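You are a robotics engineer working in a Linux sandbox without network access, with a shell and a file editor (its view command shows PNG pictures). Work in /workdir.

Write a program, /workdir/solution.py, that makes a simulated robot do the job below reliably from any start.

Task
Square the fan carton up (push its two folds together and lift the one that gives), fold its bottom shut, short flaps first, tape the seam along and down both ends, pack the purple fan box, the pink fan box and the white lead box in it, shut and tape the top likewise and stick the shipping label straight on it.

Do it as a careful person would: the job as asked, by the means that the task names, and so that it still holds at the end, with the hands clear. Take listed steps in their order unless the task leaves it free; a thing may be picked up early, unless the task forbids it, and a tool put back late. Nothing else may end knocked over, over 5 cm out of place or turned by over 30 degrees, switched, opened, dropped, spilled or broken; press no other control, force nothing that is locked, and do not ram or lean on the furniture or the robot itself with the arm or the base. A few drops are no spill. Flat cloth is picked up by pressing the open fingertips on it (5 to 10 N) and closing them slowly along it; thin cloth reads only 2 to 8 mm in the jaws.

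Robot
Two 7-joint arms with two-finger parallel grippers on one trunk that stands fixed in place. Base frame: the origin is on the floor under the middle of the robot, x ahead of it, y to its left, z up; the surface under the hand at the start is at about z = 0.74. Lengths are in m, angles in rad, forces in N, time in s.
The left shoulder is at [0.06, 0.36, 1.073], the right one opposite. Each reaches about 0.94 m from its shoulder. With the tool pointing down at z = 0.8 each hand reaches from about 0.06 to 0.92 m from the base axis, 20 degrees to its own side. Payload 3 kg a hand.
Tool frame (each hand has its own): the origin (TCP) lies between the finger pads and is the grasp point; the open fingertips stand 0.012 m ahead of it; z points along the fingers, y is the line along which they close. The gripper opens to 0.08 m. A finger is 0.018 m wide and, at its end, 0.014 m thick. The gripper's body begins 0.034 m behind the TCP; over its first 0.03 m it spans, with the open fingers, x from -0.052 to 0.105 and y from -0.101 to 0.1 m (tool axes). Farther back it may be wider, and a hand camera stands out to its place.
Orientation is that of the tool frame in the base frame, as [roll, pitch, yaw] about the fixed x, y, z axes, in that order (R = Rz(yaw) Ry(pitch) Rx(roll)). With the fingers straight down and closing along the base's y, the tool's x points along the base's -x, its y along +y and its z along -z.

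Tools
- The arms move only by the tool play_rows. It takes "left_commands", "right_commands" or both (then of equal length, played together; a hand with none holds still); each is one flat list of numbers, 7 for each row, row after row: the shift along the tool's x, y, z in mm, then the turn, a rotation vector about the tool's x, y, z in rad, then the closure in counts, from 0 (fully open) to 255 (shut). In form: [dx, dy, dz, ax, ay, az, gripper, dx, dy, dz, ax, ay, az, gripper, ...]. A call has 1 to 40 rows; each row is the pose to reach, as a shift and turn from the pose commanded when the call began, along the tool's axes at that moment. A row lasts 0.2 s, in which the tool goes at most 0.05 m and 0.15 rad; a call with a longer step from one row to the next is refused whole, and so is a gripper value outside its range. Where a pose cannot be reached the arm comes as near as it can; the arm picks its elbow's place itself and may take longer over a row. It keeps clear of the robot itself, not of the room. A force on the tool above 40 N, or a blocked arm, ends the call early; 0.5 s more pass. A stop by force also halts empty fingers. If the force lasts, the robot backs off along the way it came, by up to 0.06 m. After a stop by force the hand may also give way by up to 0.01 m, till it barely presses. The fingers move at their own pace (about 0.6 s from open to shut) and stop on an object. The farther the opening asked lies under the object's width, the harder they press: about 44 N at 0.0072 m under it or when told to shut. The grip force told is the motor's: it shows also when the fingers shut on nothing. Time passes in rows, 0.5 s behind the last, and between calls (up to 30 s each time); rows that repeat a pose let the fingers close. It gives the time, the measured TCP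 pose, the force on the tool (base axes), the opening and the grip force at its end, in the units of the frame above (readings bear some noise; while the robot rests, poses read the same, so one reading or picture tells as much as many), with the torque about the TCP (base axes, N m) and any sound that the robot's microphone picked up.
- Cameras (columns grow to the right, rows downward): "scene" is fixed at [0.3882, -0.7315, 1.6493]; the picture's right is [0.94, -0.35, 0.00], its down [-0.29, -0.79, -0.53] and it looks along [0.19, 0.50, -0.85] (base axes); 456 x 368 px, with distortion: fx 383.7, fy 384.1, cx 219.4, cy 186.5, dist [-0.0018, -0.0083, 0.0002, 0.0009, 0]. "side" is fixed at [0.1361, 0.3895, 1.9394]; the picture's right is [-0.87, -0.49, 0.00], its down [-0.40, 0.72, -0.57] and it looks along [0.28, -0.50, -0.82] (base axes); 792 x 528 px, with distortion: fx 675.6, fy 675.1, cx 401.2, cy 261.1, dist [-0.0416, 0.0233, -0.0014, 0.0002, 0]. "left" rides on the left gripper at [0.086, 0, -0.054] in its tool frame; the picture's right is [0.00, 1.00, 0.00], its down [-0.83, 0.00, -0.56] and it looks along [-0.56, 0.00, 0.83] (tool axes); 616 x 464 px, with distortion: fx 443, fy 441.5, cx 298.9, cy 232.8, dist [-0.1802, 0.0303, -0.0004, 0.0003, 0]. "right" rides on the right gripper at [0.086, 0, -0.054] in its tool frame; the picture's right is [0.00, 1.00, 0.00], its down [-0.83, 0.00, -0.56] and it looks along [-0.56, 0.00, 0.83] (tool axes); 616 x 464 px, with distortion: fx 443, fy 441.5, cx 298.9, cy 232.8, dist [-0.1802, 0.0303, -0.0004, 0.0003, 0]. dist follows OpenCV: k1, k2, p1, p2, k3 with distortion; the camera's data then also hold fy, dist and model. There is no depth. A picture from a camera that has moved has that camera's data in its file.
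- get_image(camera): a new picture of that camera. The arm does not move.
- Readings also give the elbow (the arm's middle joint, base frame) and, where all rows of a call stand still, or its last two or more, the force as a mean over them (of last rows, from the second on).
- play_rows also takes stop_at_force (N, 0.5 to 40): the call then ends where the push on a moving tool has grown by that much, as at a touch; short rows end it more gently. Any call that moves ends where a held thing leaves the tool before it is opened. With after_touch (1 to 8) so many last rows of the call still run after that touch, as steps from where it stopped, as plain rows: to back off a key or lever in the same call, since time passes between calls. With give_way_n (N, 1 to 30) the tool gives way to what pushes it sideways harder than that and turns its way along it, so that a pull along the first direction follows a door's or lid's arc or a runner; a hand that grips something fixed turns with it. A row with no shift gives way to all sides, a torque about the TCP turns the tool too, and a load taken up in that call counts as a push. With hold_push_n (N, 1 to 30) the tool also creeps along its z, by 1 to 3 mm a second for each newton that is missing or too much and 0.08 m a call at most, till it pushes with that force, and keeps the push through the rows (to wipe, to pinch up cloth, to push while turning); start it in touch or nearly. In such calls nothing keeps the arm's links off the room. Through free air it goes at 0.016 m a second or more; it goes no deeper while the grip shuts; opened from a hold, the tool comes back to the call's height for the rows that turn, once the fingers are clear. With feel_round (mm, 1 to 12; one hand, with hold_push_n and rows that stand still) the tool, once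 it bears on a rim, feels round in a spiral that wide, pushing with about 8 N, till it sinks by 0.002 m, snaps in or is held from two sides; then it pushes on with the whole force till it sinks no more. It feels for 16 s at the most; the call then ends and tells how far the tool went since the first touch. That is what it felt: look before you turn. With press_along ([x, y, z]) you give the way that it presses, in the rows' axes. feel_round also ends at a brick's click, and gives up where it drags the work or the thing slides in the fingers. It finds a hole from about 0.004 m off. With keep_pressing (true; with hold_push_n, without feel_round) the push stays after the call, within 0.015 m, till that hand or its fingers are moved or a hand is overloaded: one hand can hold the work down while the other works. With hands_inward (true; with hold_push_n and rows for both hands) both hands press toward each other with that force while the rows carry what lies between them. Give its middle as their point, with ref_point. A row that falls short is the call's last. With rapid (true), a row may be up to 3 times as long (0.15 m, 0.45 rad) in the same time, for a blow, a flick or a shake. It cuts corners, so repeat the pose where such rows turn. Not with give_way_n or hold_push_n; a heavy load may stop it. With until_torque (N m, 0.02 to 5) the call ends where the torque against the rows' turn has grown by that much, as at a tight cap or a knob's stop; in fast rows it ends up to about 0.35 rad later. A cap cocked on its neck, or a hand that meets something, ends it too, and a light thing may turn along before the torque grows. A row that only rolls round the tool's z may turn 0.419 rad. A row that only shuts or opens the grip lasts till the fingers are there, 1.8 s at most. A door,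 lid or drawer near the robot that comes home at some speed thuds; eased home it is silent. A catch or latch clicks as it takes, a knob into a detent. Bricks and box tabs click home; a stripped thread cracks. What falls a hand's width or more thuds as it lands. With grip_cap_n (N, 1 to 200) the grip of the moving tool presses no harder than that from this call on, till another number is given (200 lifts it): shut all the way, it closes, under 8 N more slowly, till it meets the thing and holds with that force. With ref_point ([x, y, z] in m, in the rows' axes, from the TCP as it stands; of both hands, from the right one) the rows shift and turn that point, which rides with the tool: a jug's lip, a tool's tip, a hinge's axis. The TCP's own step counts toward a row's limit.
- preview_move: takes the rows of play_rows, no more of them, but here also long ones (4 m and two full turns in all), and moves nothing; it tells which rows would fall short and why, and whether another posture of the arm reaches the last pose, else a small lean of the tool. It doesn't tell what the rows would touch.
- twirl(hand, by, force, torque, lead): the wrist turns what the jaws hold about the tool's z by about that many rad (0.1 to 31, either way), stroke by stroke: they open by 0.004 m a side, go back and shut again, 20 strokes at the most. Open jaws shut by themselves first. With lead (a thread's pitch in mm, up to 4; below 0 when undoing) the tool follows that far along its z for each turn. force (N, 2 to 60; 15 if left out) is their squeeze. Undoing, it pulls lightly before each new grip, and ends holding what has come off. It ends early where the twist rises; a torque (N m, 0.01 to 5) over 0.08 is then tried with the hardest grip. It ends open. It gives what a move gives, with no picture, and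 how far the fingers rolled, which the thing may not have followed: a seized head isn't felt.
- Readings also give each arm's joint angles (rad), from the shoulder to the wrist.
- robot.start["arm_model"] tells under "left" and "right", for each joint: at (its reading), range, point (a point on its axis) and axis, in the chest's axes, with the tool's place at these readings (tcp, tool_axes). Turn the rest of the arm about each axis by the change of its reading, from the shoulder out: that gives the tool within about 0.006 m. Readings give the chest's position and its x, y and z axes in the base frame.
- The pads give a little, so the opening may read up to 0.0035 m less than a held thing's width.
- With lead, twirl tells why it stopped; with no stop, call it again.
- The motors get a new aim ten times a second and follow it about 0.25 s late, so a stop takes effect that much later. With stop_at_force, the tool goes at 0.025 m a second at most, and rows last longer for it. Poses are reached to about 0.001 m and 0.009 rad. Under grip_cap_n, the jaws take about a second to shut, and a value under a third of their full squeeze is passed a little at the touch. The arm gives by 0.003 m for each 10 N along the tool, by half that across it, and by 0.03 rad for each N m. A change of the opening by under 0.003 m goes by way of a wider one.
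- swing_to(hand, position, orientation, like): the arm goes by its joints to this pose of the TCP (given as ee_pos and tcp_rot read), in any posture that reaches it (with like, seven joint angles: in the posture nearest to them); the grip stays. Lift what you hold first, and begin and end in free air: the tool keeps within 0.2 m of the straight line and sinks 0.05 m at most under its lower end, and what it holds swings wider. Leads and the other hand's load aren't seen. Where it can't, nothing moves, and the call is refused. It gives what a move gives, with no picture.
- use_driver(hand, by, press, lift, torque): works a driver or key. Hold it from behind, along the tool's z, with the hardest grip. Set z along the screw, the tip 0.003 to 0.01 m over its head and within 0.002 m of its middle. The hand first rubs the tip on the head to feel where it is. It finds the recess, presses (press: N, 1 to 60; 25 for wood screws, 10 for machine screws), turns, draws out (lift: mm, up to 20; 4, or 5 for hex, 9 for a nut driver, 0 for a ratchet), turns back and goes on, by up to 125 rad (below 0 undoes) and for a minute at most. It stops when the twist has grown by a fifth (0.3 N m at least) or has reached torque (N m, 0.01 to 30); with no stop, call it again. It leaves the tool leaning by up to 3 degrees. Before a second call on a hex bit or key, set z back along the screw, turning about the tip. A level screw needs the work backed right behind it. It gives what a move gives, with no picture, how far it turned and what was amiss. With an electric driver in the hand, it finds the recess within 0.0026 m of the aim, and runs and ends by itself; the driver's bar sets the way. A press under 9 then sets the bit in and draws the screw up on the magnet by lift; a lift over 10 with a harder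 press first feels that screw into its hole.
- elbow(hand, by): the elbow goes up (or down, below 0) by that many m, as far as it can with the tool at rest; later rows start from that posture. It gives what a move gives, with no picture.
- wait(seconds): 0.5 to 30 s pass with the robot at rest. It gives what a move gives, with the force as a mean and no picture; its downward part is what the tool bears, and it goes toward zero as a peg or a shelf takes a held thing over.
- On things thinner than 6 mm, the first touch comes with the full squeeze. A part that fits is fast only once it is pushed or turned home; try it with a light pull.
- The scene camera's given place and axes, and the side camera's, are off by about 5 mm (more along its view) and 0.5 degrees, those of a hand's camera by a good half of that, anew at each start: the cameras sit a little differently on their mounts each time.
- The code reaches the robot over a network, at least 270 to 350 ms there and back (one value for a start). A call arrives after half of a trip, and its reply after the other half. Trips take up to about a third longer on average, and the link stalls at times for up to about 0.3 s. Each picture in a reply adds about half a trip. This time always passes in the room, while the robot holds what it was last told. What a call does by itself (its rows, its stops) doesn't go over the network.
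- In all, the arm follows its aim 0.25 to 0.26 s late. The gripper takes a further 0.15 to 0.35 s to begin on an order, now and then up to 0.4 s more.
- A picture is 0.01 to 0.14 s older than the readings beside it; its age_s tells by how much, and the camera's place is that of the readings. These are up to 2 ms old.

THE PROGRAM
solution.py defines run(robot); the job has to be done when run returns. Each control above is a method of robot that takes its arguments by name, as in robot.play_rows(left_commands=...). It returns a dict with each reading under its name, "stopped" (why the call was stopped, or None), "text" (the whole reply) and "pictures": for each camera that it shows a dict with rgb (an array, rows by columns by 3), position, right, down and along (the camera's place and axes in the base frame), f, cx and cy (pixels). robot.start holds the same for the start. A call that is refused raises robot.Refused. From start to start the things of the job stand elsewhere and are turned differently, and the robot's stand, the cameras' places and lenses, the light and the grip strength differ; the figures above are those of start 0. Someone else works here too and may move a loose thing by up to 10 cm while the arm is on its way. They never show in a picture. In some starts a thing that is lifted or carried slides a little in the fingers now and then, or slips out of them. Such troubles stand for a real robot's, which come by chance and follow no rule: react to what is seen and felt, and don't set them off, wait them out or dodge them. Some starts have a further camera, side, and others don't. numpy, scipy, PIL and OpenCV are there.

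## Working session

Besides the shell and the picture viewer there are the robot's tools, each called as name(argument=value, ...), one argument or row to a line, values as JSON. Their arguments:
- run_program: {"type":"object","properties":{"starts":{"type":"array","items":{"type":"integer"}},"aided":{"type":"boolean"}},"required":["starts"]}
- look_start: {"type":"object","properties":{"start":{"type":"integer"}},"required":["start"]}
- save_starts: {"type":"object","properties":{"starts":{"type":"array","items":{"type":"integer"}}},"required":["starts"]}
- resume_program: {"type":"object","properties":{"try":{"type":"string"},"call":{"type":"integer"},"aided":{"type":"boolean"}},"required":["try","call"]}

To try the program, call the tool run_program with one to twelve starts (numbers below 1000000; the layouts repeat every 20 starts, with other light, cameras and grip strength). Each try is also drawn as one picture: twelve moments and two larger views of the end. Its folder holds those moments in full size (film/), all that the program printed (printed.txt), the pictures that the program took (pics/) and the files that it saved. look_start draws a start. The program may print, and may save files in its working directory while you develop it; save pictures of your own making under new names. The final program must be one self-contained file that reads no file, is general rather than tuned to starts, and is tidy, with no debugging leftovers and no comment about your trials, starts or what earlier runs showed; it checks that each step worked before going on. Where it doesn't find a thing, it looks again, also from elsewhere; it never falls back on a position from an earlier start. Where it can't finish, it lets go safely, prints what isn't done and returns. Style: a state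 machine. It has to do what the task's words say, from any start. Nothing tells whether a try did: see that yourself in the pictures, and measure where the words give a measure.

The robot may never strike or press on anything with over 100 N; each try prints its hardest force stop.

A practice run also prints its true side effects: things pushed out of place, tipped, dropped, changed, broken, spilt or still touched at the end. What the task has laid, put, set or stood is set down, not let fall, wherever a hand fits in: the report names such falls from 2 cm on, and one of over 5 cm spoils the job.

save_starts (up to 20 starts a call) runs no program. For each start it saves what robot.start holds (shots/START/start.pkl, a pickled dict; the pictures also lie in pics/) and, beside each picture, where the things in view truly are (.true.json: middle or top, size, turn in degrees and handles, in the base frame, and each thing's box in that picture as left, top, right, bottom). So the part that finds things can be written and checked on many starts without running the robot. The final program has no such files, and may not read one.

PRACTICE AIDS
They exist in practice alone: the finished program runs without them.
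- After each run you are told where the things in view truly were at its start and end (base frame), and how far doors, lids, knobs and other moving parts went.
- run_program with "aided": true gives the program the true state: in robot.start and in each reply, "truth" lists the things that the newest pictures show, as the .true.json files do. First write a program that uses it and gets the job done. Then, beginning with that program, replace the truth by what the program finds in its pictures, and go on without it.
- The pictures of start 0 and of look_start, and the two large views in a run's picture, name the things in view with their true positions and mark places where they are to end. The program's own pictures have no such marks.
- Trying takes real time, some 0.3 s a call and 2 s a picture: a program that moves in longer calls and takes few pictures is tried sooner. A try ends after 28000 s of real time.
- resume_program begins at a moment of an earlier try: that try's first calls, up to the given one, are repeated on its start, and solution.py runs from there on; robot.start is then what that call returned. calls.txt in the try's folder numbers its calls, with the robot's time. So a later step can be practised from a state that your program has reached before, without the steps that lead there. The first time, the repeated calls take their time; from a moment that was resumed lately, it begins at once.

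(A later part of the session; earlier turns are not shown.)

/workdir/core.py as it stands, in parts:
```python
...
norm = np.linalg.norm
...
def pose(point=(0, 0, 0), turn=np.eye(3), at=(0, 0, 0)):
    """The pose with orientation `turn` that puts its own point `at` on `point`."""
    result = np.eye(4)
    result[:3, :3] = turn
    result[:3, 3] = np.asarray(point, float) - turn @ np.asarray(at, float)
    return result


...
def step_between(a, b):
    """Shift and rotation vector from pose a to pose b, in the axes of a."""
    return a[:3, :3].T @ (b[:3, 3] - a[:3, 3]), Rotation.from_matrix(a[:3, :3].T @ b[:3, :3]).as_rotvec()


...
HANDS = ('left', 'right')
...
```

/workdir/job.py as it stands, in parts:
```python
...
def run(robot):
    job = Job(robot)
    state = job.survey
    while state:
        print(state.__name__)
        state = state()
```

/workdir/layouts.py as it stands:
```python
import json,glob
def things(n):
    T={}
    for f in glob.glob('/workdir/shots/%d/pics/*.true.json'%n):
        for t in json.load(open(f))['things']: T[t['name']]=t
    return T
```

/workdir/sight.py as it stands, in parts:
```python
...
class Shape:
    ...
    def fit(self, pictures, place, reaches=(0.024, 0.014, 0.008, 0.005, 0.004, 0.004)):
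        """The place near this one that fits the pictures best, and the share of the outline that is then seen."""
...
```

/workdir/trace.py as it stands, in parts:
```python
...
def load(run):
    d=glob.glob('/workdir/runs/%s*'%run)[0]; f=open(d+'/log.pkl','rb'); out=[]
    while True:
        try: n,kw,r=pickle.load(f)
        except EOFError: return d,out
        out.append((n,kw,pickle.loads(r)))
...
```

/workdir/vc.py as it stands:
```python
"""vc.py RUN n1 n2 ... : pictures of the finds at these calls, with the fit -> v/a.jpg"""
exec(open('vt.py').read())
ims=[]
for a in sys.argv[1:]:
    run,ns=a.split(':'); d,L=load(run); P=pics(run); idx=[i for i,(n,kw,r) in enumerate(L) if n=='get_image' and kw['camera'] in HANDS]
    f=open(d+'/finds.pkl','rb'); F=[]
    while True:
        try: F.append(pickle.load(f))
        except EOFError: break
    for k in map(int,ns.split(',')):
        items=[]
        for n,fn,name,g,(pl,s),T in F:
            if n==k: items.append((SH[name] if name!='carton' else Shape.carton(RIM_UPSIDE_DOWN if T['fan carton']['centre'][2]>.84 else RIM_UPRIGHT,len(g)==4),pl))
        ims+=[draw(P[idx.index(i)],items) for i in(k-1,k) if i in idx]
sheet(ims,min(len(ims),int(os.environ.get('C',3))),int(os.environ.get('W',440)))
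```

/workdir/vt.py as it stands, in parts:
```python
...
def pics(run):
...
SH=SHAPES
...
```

```bash
cd /workdir && export OMP_NUM_THREADS=1 OPENBLAS_NUM_THREADS=1 && cat > t.py <<'E'
from trace import load
exec(open('core.py').read())
np.set_printoptions(precision=1,suppress=True,linewidth=200)
d,L=load('043_start26')
def meas(r,h): return pose(r[h+'_ee_pos'],Rotation.from_euler('xyz',r[h+'_tcp_rot']).as_matrix())
h='left'; A=B=None; o=[]
for i,(n,kw,r) in enumerate(L):
    if n=='swing_to' and kw['hand']==h:
        A=pose(kw['position'],Rotation.from_euler('xyz',kw['orientation']).as_matrix()); B=meas(r,h); dd,a=step_between(A,B); o.append('\n%d swing %.1fmm %.1fmrad:'%(i,norm(dd)*1e3,norm(a)*1e3)); k=0
    elif n=='play_rows' and A is not None and h+'_commands' in kw:
        if r['stopped']: A=None; continue
        R=np.reshape(kw[h+'_commands'],(-1,7))[-1]; S=pose(R[:3]/1000,Rotation.from_rotvec(R[3:6]).as_matrix()); A=A@S; B=B@S; M=meas(r,h); k+=1
        if k<9: o.append('%.0f/%.0f(%.0f/%.0f)'%(norm((A-M)[:3,3])*1e3,norm((B-M)[:3,3])*1e3,norm(step_between(A,M)[1])*1e3,norm(step_between(B,M)[1])*1e3))
print(' '.join(o)[:2300]); print([l for l in L[5][2]['text'].split('\n') if not l.startswith(('left','right','chest'))],L[5][0])
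E
python3 t.py
```

```text
2 swing 0.4mm 5.4mrad: 3/4(4/2) 1/1(3/6) 
8 swing 0.4mm 6.2mrad: 1/2(4/7) 5/5(5/9) 
14 swing 0.2mm 2.0mrad: 4/3(4/2) 1/2(2/3) 3/4(3/3) 3/3(5/5) 
24 swing 0.5mm 4.3mrad: 2/2(3/5) 2/3(2/3) 1/2(2/3) 12/11(20/19) 3/3(6/5) 2/2(6/10) 4/4(4/8) 3/5(9/13) 
44 swing 0.7mm 1.9mrad: 4/4(4/2) 3/4(6/5) 
50 swing 0.3mm 5.7mrad: 1/2(5/6) 1/1(7/9) 1/1(12/16) 1/1(6/10) 1/1(6/9) 2/2(4/7) 1/2(4/7) 7/7(4/7) 
60 swing 0.1mm 2.1mrad: 3/3(6/4) 2/2(5/3) 
66 swing 0.6mm 1.8mrad: 4/4(4/3) 4/4(5/4) 7/6(12/12) 2/1(4/3) 3/2(2/4) 1/1(3/5) 3/3(6/7) 
82 swing 0.4mm 4.8mrad: 2/1(4/2) 1/2(3/3) 4/3(4/6) 6/5(5/6) 7/6(6/7) 7/6(7/10) 2/1(3/5) 3/2(3/5) 
150 swing 0.5mm 5.1mrad: 3/4(4/7) 3/3(4/4) 
156 swing 0.4mm 3.4mrad: 3/2(3/1) 1/2(2/4) 3/2(18/16) 5/4(15/13) 5/5(3/4) 6/5(4/2) 
167 swing 0.4mm 1.4mrad: 2/3(6/4) 3/3(3/4) 
176 swing 0.5mm 5.1mrad: 3/3(6/9) 2/3(4/8) 2/2(5/9) 2/2(5/9) 
183 swing 0.4mm 4.4mrad: 5/5(5/8) 3/3(6/9) 
187 swing 0.2mm 1.1mrad: 3/3(4/3) 1/1(4/3) 1/1(5/4) 1/1(3/2) 2/2(4/4) 1/2(3/3) 
208 swing 0.5mm 3.5mrad: 2/1(7/6) 2/2(5/8) 
217 swing 0.8mm 4.0mrad: 4/4(3/2) 2/2(2/5) 2/1(2/3) 2/1(2/4) 3/3(6/8) 2/4(3/6) 
238 swing 0.6mm 1.8mrad: 3/2(3/2) 2/2(4/5) 
244 swing 0.7mm 5.4mrad: 2/3(5/10) 2/3(5/9) 3/3(8/6) 1/1(13/14) 1/2(8/11) 1/2(2/5) 2/2(2/5) 2/2(2/7) 
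254 swing 0.7mm 5.1mrad: 2/4(4/7) 5/5(4/3) 
263 swing 0.5mm 4.1mrad: 2/1(6/2) 2/3(3/7) 3/3(3/5) 3/3(3/6) 
270 swing 0.5mm 4.0mrad: 2/2(5/4) 1/1(6/4) 4/4(6/4) 2/2(3/2) 
277 swing 0.2mm 2.3mrad: 4/4(3/1) 3/3(4/2) 2/3(3/1) 3/3(5/4) 
284 swing 0.3mm 0.8mrad: 2/2(1/2) 1/1(1/2) 2/2(3/3)
['taken'] get_image
```

```bash
cd /workdir && export OMP_NUM_THREADS=1 OPENBLAS_NUM_THREADS=1 && C=4 W=360 python3 vc.py 043_start26:21,180,267; cat > t.py <<'E'
exec(open('vt.py').read())
for run in('043_start26','043_start22','042_start22'):
    d,L=load(run); P=pics(run); idx=[i for i,(n,kw,r) in enumerate(L) if n=='get_image' and kw['camera'] in HANDS]; f=open(d+'/finds.pkl','rb'); done=set()
    while True:
        try: n,fn,name,g,(pl,s),T=pickle.load(f)
        except EOFError: break
        if fn!='unmoved' or name in done: continue
        done.add(name); ps=[P[idx.index(i)] for i in(n-1,n) if i in idx]; o='%s %s'%(run[-2:],name)
        for sh in((0,0),(.03,0),(0,.03),(.015,.015),(-.06,0)):
            q,seen=SH[name].fit(ps,g+[*sh,0],(.012,.008,.005)); o+=' | %.0f,%.0f,%.0f s%.2f'%(*((q-g)[:2]-sh)*1000,q[2]-g[2],seen)
        print(o)
E
python3 t.py
```

```text
26 flat | 1,1,0 s0.67 | -7,5,-0 s0.52 | -3,-1,1 s0.15 | -13,-13,0 s0.68 | 6,-9,-0 s0.51
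26 gun | 2,-1,-0 s0.96 | 2,-2,0 s0.58 | 0,-3,0 s0.10 | 15,-5,-0 s0.10 | 15,2,-1 s0.38
26 purple | 1,-5,5 s0.04 | -4,-7,4 s0.05 | -1,-3,11 s0.31 | -3,2,-1 s0.49 | -1,-0,1 s0.18
26 pink | -1,1,-0 s1.00 | -1,-6,-0 s0.72 | 6,10,5 s0.27 | -13,4,1 s0.15 | -4,-6,1 s0.09
26 white | 1,-0,0 s0.58 | -1,5,-1 s0.33 | -8,-3,0 s0.19 | 2,-12,-0 s0.42 | 7,-10,-0 s0.70
22 flat | -3,1,0 s0.68 | -11,-2,0 s0.48 | -1,-22,1 s0.17 | -14,-14,0 s0.67 | 6,8,0 s0.51
22 flat | -2,1,0 s0.77 | -10,-3,0 s0.49 | -0,-23,1 s0.19 | -14,-15,0 s0.67 | 7,8,0 s0.49
22 gun | -1,0,-0 s0.97 | -3,-6,0 s0.62 | -1,-1,0 s0.08 | 12,-8,-0 s0.07 | 11,-3,-0 s0.06
22 purple | -1,0,-0 s1.00 | -2,-1,-0 s0.67 | 1,1,-2 s0.15 | -16,7,2 s0.12 | 6,2,-0 s0.81
```

View /workdir/v/a.jpg

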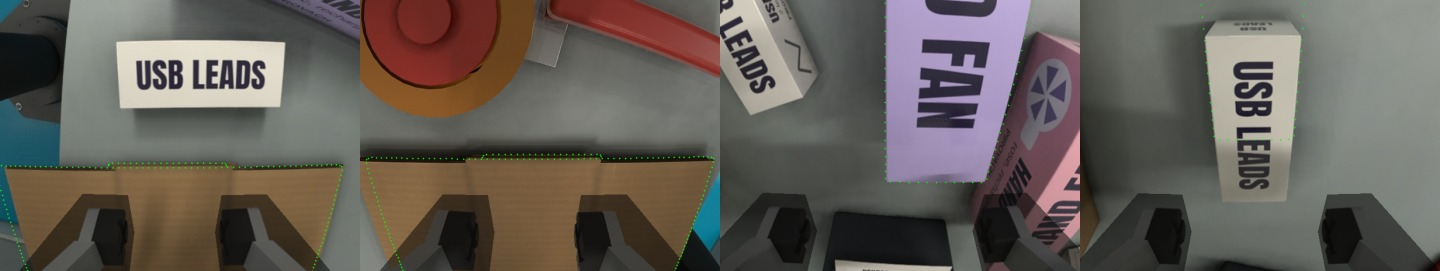

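```bash
cd /workdir && wc -l core.py things.py sight.py eyes.py job.py dev.py fake.py && cat core.py things.py
```

```text
  330 core.py
   91 things.py
  267 sight.py
   82 eyes.py
  589 job.py
   59 dev.py
   97 fake.py
 1515 total
import cv2
import numpy as np
from scipy.ndimage import binary_fill_holes
from scipy.spatial.transform import Rotation

# ---------------------------------------------------------------------------
# Geometry. Lengths are in metres, angles in degrees, poses are 4 x 4 matrices.
# ---------------------------------------------------------------------------

X, Y, Z = np.eye(3)
norm = np.linalg.norm
inv = np.linalg.inv


def cos(angle):
    return np.cos(np.radians(angle))


def sin(angle):
    return np.sin(np.radians(angle))


def unit(v):
    return np.asarray(v, float) / norm(v)


def heading(angle):
    """The level unit vector at this bearing."""
    return np.array([cos(angle), sin(angle), 0.0])


def bearing(v):
    return np.degrees(np.arctan2(v[1], v[0]))


def wrap(angle, period=360):
    return (angle + period / 2) % period - period / 2


def off_segment(point, start, end):
    """Distance of a point from each of many line segments."""
    run = end - start
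    share = np.clip(((point - start) * run).sum(-1) / (run * run).sum(-1), 0, 1)
    return norm(start + share[..., None] * run - point, axis=-1)


def rotation(axis, angle):
    return Rotation.from_rotvec(unit(axis) * np.radians(angle)).as_matrix()


def axes(along, side):
    """The orientation whose z is `along` and whose x lies towards `side`."""
    z = unit(along)
    x = unit(side - z * (side @ z))
    return np.column_stack([x, np.cross(z, x), z])


def leaning(side, angle, camera):
    """Fingers down, the camera towards `camera`, then the wrist leant over towards `side`."""
    return rotation(np.cross(Z, side), angle) @ axes(-Z, camera)


def pose(point=(0, 0, 0), turn=np.eye(3), at=(0, 0, 0)):
    """The pose with orientation `turn` that puts its own point `at` on `point`."""
    result = np.eye(4)
    result[:3, :3] = turn
    result[:3, 3] = np.asarray(point, float) - turn @ np.asarray(at, float)
    return result


def shifted(p, by):
    return pose(p[:3, 3] + by, p[:3, :3])


def turned(p, axis, angle, about):
    return pose(about, rotation(axis, angle), about) @ p


def step_between(a, b):
    """Shift and rotation vector from pose a to pose b, in the axes of a."""
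    return a[:3, :3].T @ (b[:3, 3] - a[:3, 3]), Rotation.from_matrix(a[:3, :3].T @ b[:3, :3]).as_rotvec()


def blend(a, b, share):
    shift, turn = step_between(a, b)
    return a @ pose(shift * share, Rotation.from_rotvec(turn * share).as_matrix())


def resample(paths, longest, widest):
    """Cut paths that are played together into equal numbers of small steps."""
    rows = [[] for _ in paths]
    for k in range(1, max(map(len, paths))):
        legs = [(path[min(k - 1, len(path) - 1)], path[min(k, len(path) - 1)]) for path in paths]
        steps = [step_between(*leg) for leg in legs]
        count = max(1, int(np.ceil(max(max(norm(d) / longest, norm(a) / widest) for d, a in steps) - 1e-6)))
        for row, leg in zip(rows, legs):
            row += [blend(*leg, i / count) for i in range(1, count + 1)]
    return rows


class Trouble(Exception):
    """A step did not work."""


# ---------------------------------------------------------------------------
# The arms
# ---------------------------------------------------------------------------

HANDS = ('left', 'right')
TIP = 0.012                     # the fingertips, ahead of the tool's origin
FINGER_WIDTH, FINGER_THICKNESS = 0.018, 0.014
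WIDE_OPEN = 0.08
WRIST, CAMERA = (0, 0, -0.207), (0.10, 0, -0.07)   # in the tool's frame
HOME = {'left': (0.46, 0.30, 1.33), 'right': (0.48, -0.46, 1.35)}   # of the wrists, where the hands are free to turn
PARKED = {'left': (0.36, 0.58, 1.40), 'right': (0.38, -0.56, 1.40)}  # and where they are out of each other's way


def other(hand):
    return HANDS[hand == 'left']


class Arm:
    """Kinematics of one arm, worked for many postures at a time."""

    def __init__(self, start, hand):
        model = start['arm_model'][hand]
        chest = pose(start['chest position'], np.array(start['chest axes']).T)
        self.rest = np.array(model['at'])
        self.low, self.high = np.array(model['range']).T
        self.low[3] = 0.5       # the elbow is straight here
        self.points = np.array(model['point']) @ chest[:3, :3].T + chest[:3, 3]
        self.axes = np.array([unit(a) for a in np.array(model['axis']) @ chest[:3, :3].T])
        tool = np.array(model['tool_axes'])
        self.tool = chest @ pose(model['tcp'], axes(tool[2], tool[0]))
        self.skew = np.cross(np.eye(3), self.axes[:, None])
        self.shoulder = self.points[0]
        self.overhang = CAMERA  # the point of the hand or its load that stands out most, in the tool's frame

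    def chain(self, joints):
        """Tool position, tool orientation, joint points and joint axes of each posture."""
        change = (joints - self.rest)[..., None, None]
        turns = np.eye(3) + np.sin(change) * self.skew + (1 - np.cos(change)) * (self.skew @ self.skew)
        turn, shift = np.tile(np.eye(3), (len(joints), 1, 1)), 0
        points, directions = np.empty((2, len(joints), 7, 3))
        for i in range(7):
            points[:, i] = turn @ self.points[i] + shift
            directions[:, i] = turn @ self.axes[i]
            turn = turn @ turns[:, i]
            shift = points[:, i] - turn @ self.points[i]
        return turn @ self.tool[:3, 3] + shift, turn @ self.tool[:3, :3], points, directions

    def solve(self, joints, goal, rounds, moving=np.ones(7)):
        """Bring each posture to the pose with the least joint motion, as the robot does."""
        for _ in range(rounds):
            place, turn, points, directions = self.chain(joints)
            twist = Rotation.from_matrix(goal[:3, :3] @ turn.transpose(0, 2, 1)).as_rotvec()
            error = np.hstack([goal[:3, 3] - place, 0.3 * twist])
            levers = np.dstack([np.cross(directions, place[:, None] - points), 0.3 * directions]) * moving[:, None]
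            square = levers.transpose(0, 2, 1) @ levers + 1e-4 * np.eye(6)
            change = (levers @ np.linalg.solve(square, error[..., None]))[..., 0]
            change /= np.maximum(1, np.abs(change).max(1, keepdims=True) / 0.5)
            joints = np.clip(joints + change, self.low, self.high)
        return joints, norm(error, axis=1), points, directions

    def best_posture(self, path, avoid):
        """The posture at the first pose from which the whole path runs best, and the strain of it.

        Strain grows as joints near their ends, as the elbow sinks or sticks out, and as it nears the points to avoid.
        """
        seeds = np.array([[0, 0.2, swivel, 2, twist, 1.2, roll] for swivel in np.linspace(-1.8, 1.8, 13)
                          for twist in (-2, -0.7, 0.7, 2) for roll in (-2.6, -0.8, 1)])
        first, error, _, _ = self.solve(seeds, path[0], 25, moving=np.array([1, 1, 0, 1, 1, 1, 1]))
        first = first[error < 1e-3]
        if not len(first):
            return None, np.inf
        joints = first = first[np.unique(first.round(1), axis=0, return_index=True)[1]]
        worst = np.zeros((6, len(first)))
        for goal in resample([path], 0.04, 0.2)[0]:
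            joints, error, points, directions = self.solve(joints, goal, 3)
            margin = np.minimum(joints - self.low, self.high - joints).min(1)
            elbow, wrist = points[:, 3], points[:, 4]
            links = np.stack([(self.shoulder + elbow) / 2, elbow, (2 * elbow + wrist) / 3], axis=1)
            room = norm(links[:, :, None] - avoid, axis=3).min((1, 2))
            tip = (goal @ [*self.overhang, 1])[:3]
            own_room = np.minimum(off_segment(tip, self.shoulder, points[:, 2]),
                                  off_segment(tip, *(self.shoulder + end * directions[:, 1] for end in (-0.085, 0.085))))
            worst = np.maximum(worst, [1 - margin / 0.45, error / 0.004, (0.26 - room) / 0.10, (0.14 - own_room) / 0.03,
                                       (self.shoulder[2] + 0.12 - elbow[:, 2]) / 0.2,
                                       (abs(elbow[:, 1]) - np.maximum(0.56, abs(wrist[:, 1]))) / 0.06])
        strain = (worst ** 2).sum(0) + 0.03 * first[:, 2] ** 2 + 0.01 * first[:, 4] ** 2
        return first[np.argmin(strain)], strain.min()


class Hands:
    """Both hands: what they were last told, what they read, and the moves that the job is made of."""

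    def __init__(self, robot):
        self.robot = robot
        self.reply = robot.start
        self.arms = {hand: Arm(robot.start, hand) for hand in HANDS}
        self.aim = {hand: self.measured(hand) for hand in HANDS}
        self.opening = {hand: self.gap(hand) for hand in HANDS}
        self.home = dict(HOME)
        self.heard = []

    def measured(self, hand):
        turn = Rotation.from_euler('xyz', self.reply[hand + '_tcp_rot']).as_matrix()
        return pose(self.reply[hand + '_ee_pos'], turn)

    def force(self, hand):
        return np.array(self.reply[hand + '_force'])

    def torque(self, hand):
        return np.array(self.reply[hand + '_moment'])

    def gap(self, hand):
        return self.reply[hand + '_finger_gap']

    def holds(self, hand, width):
        return max(width - 0.004, 0.0015) < self.gap(hand) < width + 0.004

    def wait(self, seconds):
        self.reply = self.robot.wait(seconds=seconds)

    def move(self, left=None, right=None, speed=0.2, spin=0.65, dwell=0, **options):
        """Take either hand or both through a pose or a list of poses. Tells whether a touch ended it."""
        goals = {hand: path for hand, path in zip(HANDS, (left, right)) if path is not None}
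        paths = [[self.aim[hand]] + (path if isinstance(path, list) else [path]) for hand, path in goals.items()]
        rows = [row + row[-1:] * dwell for row in resample(paths, speed * 0.2, spin * 0.2)]
        for first in range(0, len(rows[0]), 40):
            if self._play({hand: row[first:first + 40] for hand, row in zip(goals, rows)}, options):
                return True
        return False

    def _play(self, rows, options):
        commands = {}
        for hand, poses in rows.items():
            closure = round(255 * float(np.clip(1 - self.opening[hand] / WIDE_OPEN, 0, 1)))
            steps = [step_between(self.aim[hand], p) for p in poses]
            commands[hand + '_commands'] = [float(v) for d, a in steps for v in (*(d * 1000), *a, closure)]
        self.reply = self.robot.play_rows(**commands, **options)
        stopped, text = self.reply['stopped'], self.reply['text']
        self.heard += self.reply.get('heard', '').split(', ')
        touched = bool(stopped) and 'as much as was asked' in text
        for hand, poses in rows.items():
            if touched:
                way = poses[-1][:3, 3] - self.aim[hand][:3, 3]
                gone = (self.measured(hand)[:3, 3] - self.aim[hand][:3, 3]) @ way / max(way @ way, 1e-9)
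                self.aim[hand] = blend(self.aim[hand], poses[-1], gone)
            else:
                self.aim[hand] = poses[-1]
        if stopped:
            self.settle(*(set(HANDS) - set(rows)))
        if (stopped and not touched) or 'out of reach' in text or 'leant' in text:
            self.settle(*(HANDS if 'is now the measured one' in text else rows))
            raise Trouble('a move was cut short: %s' % (stopped or 'out of reach'))
        return touched

    def settle(self, *hands):
        """Count further moves from where the hands really are."""
        for hand in hands:
            self.aim[hand] = self.measured(hand)

    def shift(self, left=None, right=None, **options):
        """Move either hand or both by a vector."""
        goals = {hand: shifted(self.aim[hand], by) for hand, by in zip(HANDS, (left, right)) if by is not None}
        return self.move(**goals, **options)

    def touch(self, force, left=None, right=None):
        """Move on by a vector, at the most, until something is met. Tells whether it was."""
        return self.shift(left, right, speed=0.02, stop_at_force=force)

    def bear(self, hand, way, force, reach, push=None, stiffness=2500):
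        """Go on along `way` till the hand pushes with this force; the other hand keeps its own push meanwhile."""
        gone = 0
        while gone < reach:
            missing = force - (push() if push else -self.force(hand) @ way)
            if missing < 0.12 * force:
                return gone
            step = min(missing / stiffness, reach - gone + 1e-4)
            self.shift(**{hand: way * step}, speed=0.03, dwell=2)
            gone += step
        raise Trouble('the %s hand found nothing to press on' % hand)

    def grip(self, left=None, right=None, **options):
        """Set the opening of either hand or both, standing still."""
        hands = {hand: gap for hand, gap in zip(HANDS, (left, right)) if gap is not None}
        self.opening.update(hands)
        self.move(**{hand: self.aim[hand] for hand in hands}, dwell=2, **options)

    def round_trip(self, hand, path):
        return [pose(self.home[hand], path[0][:3, :3], WRIST), *path, pose(self.home[hand], path[-1][:3, :3], WRIST)]

    def plan(self, clear_of=(), **paths):
        """For each hand: its way from home along its path and back, the posture to begin in, and the strain."""
        plans = {}
        for hand, path in paths.items():
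            others = paths.get(other(hand), [self.aim[other(hand)], *clear_of])
            avoid = [p[:3, 3] - back * p[:3, 2] for p in others for back in (0.06, 0.22)]
            trip = self.round_trip(hand, path)
            plans[hand] = (trip, *self.arms[hand].best_posture(trip, np.array(avoid)))
        return plans

    def strain(self, hand, path):
        """How hard a path is for one arm while the other is parked."""
        return self.arms[hand].best_posture(self.round_trip(hand, path), np.array([PARKED[other(hand)]]))[1]

    def park(self, hand):
        self.prepare(**{hand: [pose(PARKED[hand], axes(-Z, -X), WRIST)]})

    def go_home(self, *hands):
        self.move(**{hand: pose(self.home[hand], self.aim[hand][:3, :3], WRIST) for hand in hands})

    def prepare(self, clear_of=(), **paths):
        """By way of home, bring each hand to the first pose of its path, in a posture that suits all of it."""
        self.go_home(*paths)
        for hand, (trip, posture, _) in self.plan(clear_of, **paths).items():
            self.swing(hand, trip[0], posture)
        self.move(**{hand: path[0] for hand, path in paths.items()})
        self.settle(*paths)

    def swing(self, hand, goal, posture):
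        if posture is None:
            raise Trouble('the %s arm has no posture for its next step' % hand)
        angles = (Rotation.from_rotvec([1e-4, 2e-4, 0]) * Rotation.from_matrix(goal[:3, :3])).as_euler('xyz')
        self.reply = self.robot.swing_to(hand=hand, position=goal[:3, 3].tolist(), orientation=angles.tolist(),
                                         like=posture.tolist())
        self.settle(hand)
        if self.reply['stopped']:
            raise Trouble('a swing was cut short: %s' % self.reply['stopped'])


# ---------------------------------------------------------------------------
# The things of the job. The place of one that lies on the table is (x, y, bearing).
# ---------------------------------------------------------------------------

TABLE = 0.74
LENGTH, WIDTH = 0.24, 0.20      # of the carton's panels
HALF_LENGTH, HALF_WIDTH = 0.1218, 0.1018    # from its middle to the middle of the card
CARD = 0.0035
OUTER_LENGTH, OUTER_WIDTH = HALF_LENGTH + CARD / 2, HALF_WIDTH + CARD / 2
WALL, FLAP = 0.094, 0.10        # between the short flaps' hinges; from hinge to tip
RIM_UPSIDE_DOWN, RIM_UPRIGHT = 0.198, 0.0998    # height of the short flaps' hinges
LONG_HINGE = 0.004              # the long flaps' hinges, over those of the short ones
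LID = LONG_HINGE + CARD / 2     # the face of the shut long flaps, likewise
FLAT_HALF = (LENGTH + WIDTH) / 2

ROLL, ROLLER = 0.055, 0.0135    # radii of the gun's roll of tape and of its roller
ROLLER_FROM_ROLL = np.array([0.107, -0.060, 0.029])     # from under the roll's middle, as the gun lies
GUN_GRIP = pose((-0.182, 0.033, 0), np.diag([-1.0, 1, -1]))     # the tool, in the roller's frame
HANDLE_WIDTH = 0.022
HANDLE_END = (0.115, 0, 0)      # in the tool's frame

BOXES = {'purple': (0.178, 0.054, 0.076), 'pink': (0.178, 0.054, 0.076), 'white': (0.10, 0.04, 0.04)}
LABEL_LENGTH, LABEL_WIDTH, FEEDER_HEIGHT = 0.114, 0.092, 0.075


def cuboid(low, high):
    return np.array([(x, y, z) for z in (low[2], high[2]) for x in (low[0], high[0]) for y in (low[1], high[1])])


def block(length, width, top, foot=0):
    return cuboid((-length / 2, -width / 2, foot), (length / 2, width / 2, top))


def disc(radius, height):
    return np.array([heading(angle) * radius + Z * height for angle in range(0, 360, 15)])


def placed(points, p):
    return np.asarray(points) @ p[:3, :3].T + p[:3, 3]


def lying(place):
    return pose((place[0], place[1], TABLE), axes(Z, heading(place[2])))


HANDLE = cuboid((-0.19, -0.038, 0.016), (-0.059, -0.016, 0.044))
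# The convex parts with which each thing takes up room on the table; the label's is its feeder.
BULK = {'gun': [HANDLE, disc(ROLL, 0), cuboid((0, -0.074, 0), (0.121, -0.03, 0))],
        'label': [cuboid((-0.086, -0.06, 0), (0.057, 0.06, 0))],
        **{name: [block(*size)] for name, size in BOXES.items()}}


def rim_points(parts, place):
    """Points every few millimetres round the footprints of these parts."""
    points = []
    for part in parts:
        ring = cv2.convexHull(placed(part, lying(place))[:, :2].astype(np.float32))[:, 0]
        points += [np.linspace(a, b, int(norm(b - a) / 0.005) + 2) for a, b in zip(ring, np.roll(ring, -1, axis=0))]
    return np.vstack(points)


class Carton:
    """A standing carton. `end` points along the seam towards the robot, `side` across it to the right."""

    def __init__(self, x, y, direction, corner, rim):
        self.place, self.rim = np.array([x, y, direction, corner]), rim
        self.middle, self.direction, self.corner = np.array([x, y, TABLE]), direction, corner
        self.end, self.side = heading(direction), heading(direction + corner)

    def point(self, along, across, up):
        """A point by its distances from the middle of the rim."""
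        return self.middle + along * self.end + across * self.side + (self.rim + up) * Z

    def walls(self):
        return np.array([self.point(*corner) for corner in block(2 * OUTER_LENGTH, 2 * OUTER_WIDTH, LID, -self.rim)])

    def flaps(self, angles):
        """The near, far, left and right flap, each folded in by its angle."""
        near, far, left, right = angles
        short = [[self.point(sign * (HALF_LENGTH - r * sin(angle)), across, r * cos(angle))
                  for r in (0, FLAP) for across in (-WIDTH / 2, WIDTH / 2)] for sign, angle in ((1, near), (-1, far))]
        long = [[self.point(along, sign * (HALF_WIDTH - r * sin(angle)), LONG_HINGE + r * cos(angle))
                 for r in (0, FLAP) for along in (-LENGTH / 2, LENGTH / 2)] for sign, angle in ((-1, left), (1, right))]
        return list(np.array(short + long))

    def room(self, points):
        """How far the nearest of these points is from its footprint."""
        ring = cv2.convexHull(self.walls()[:, :2].astype(np.float32))
        return min(-cv2.pointPolygonTest(ring, (float(x), float(y)), True) for x, y in points)
```

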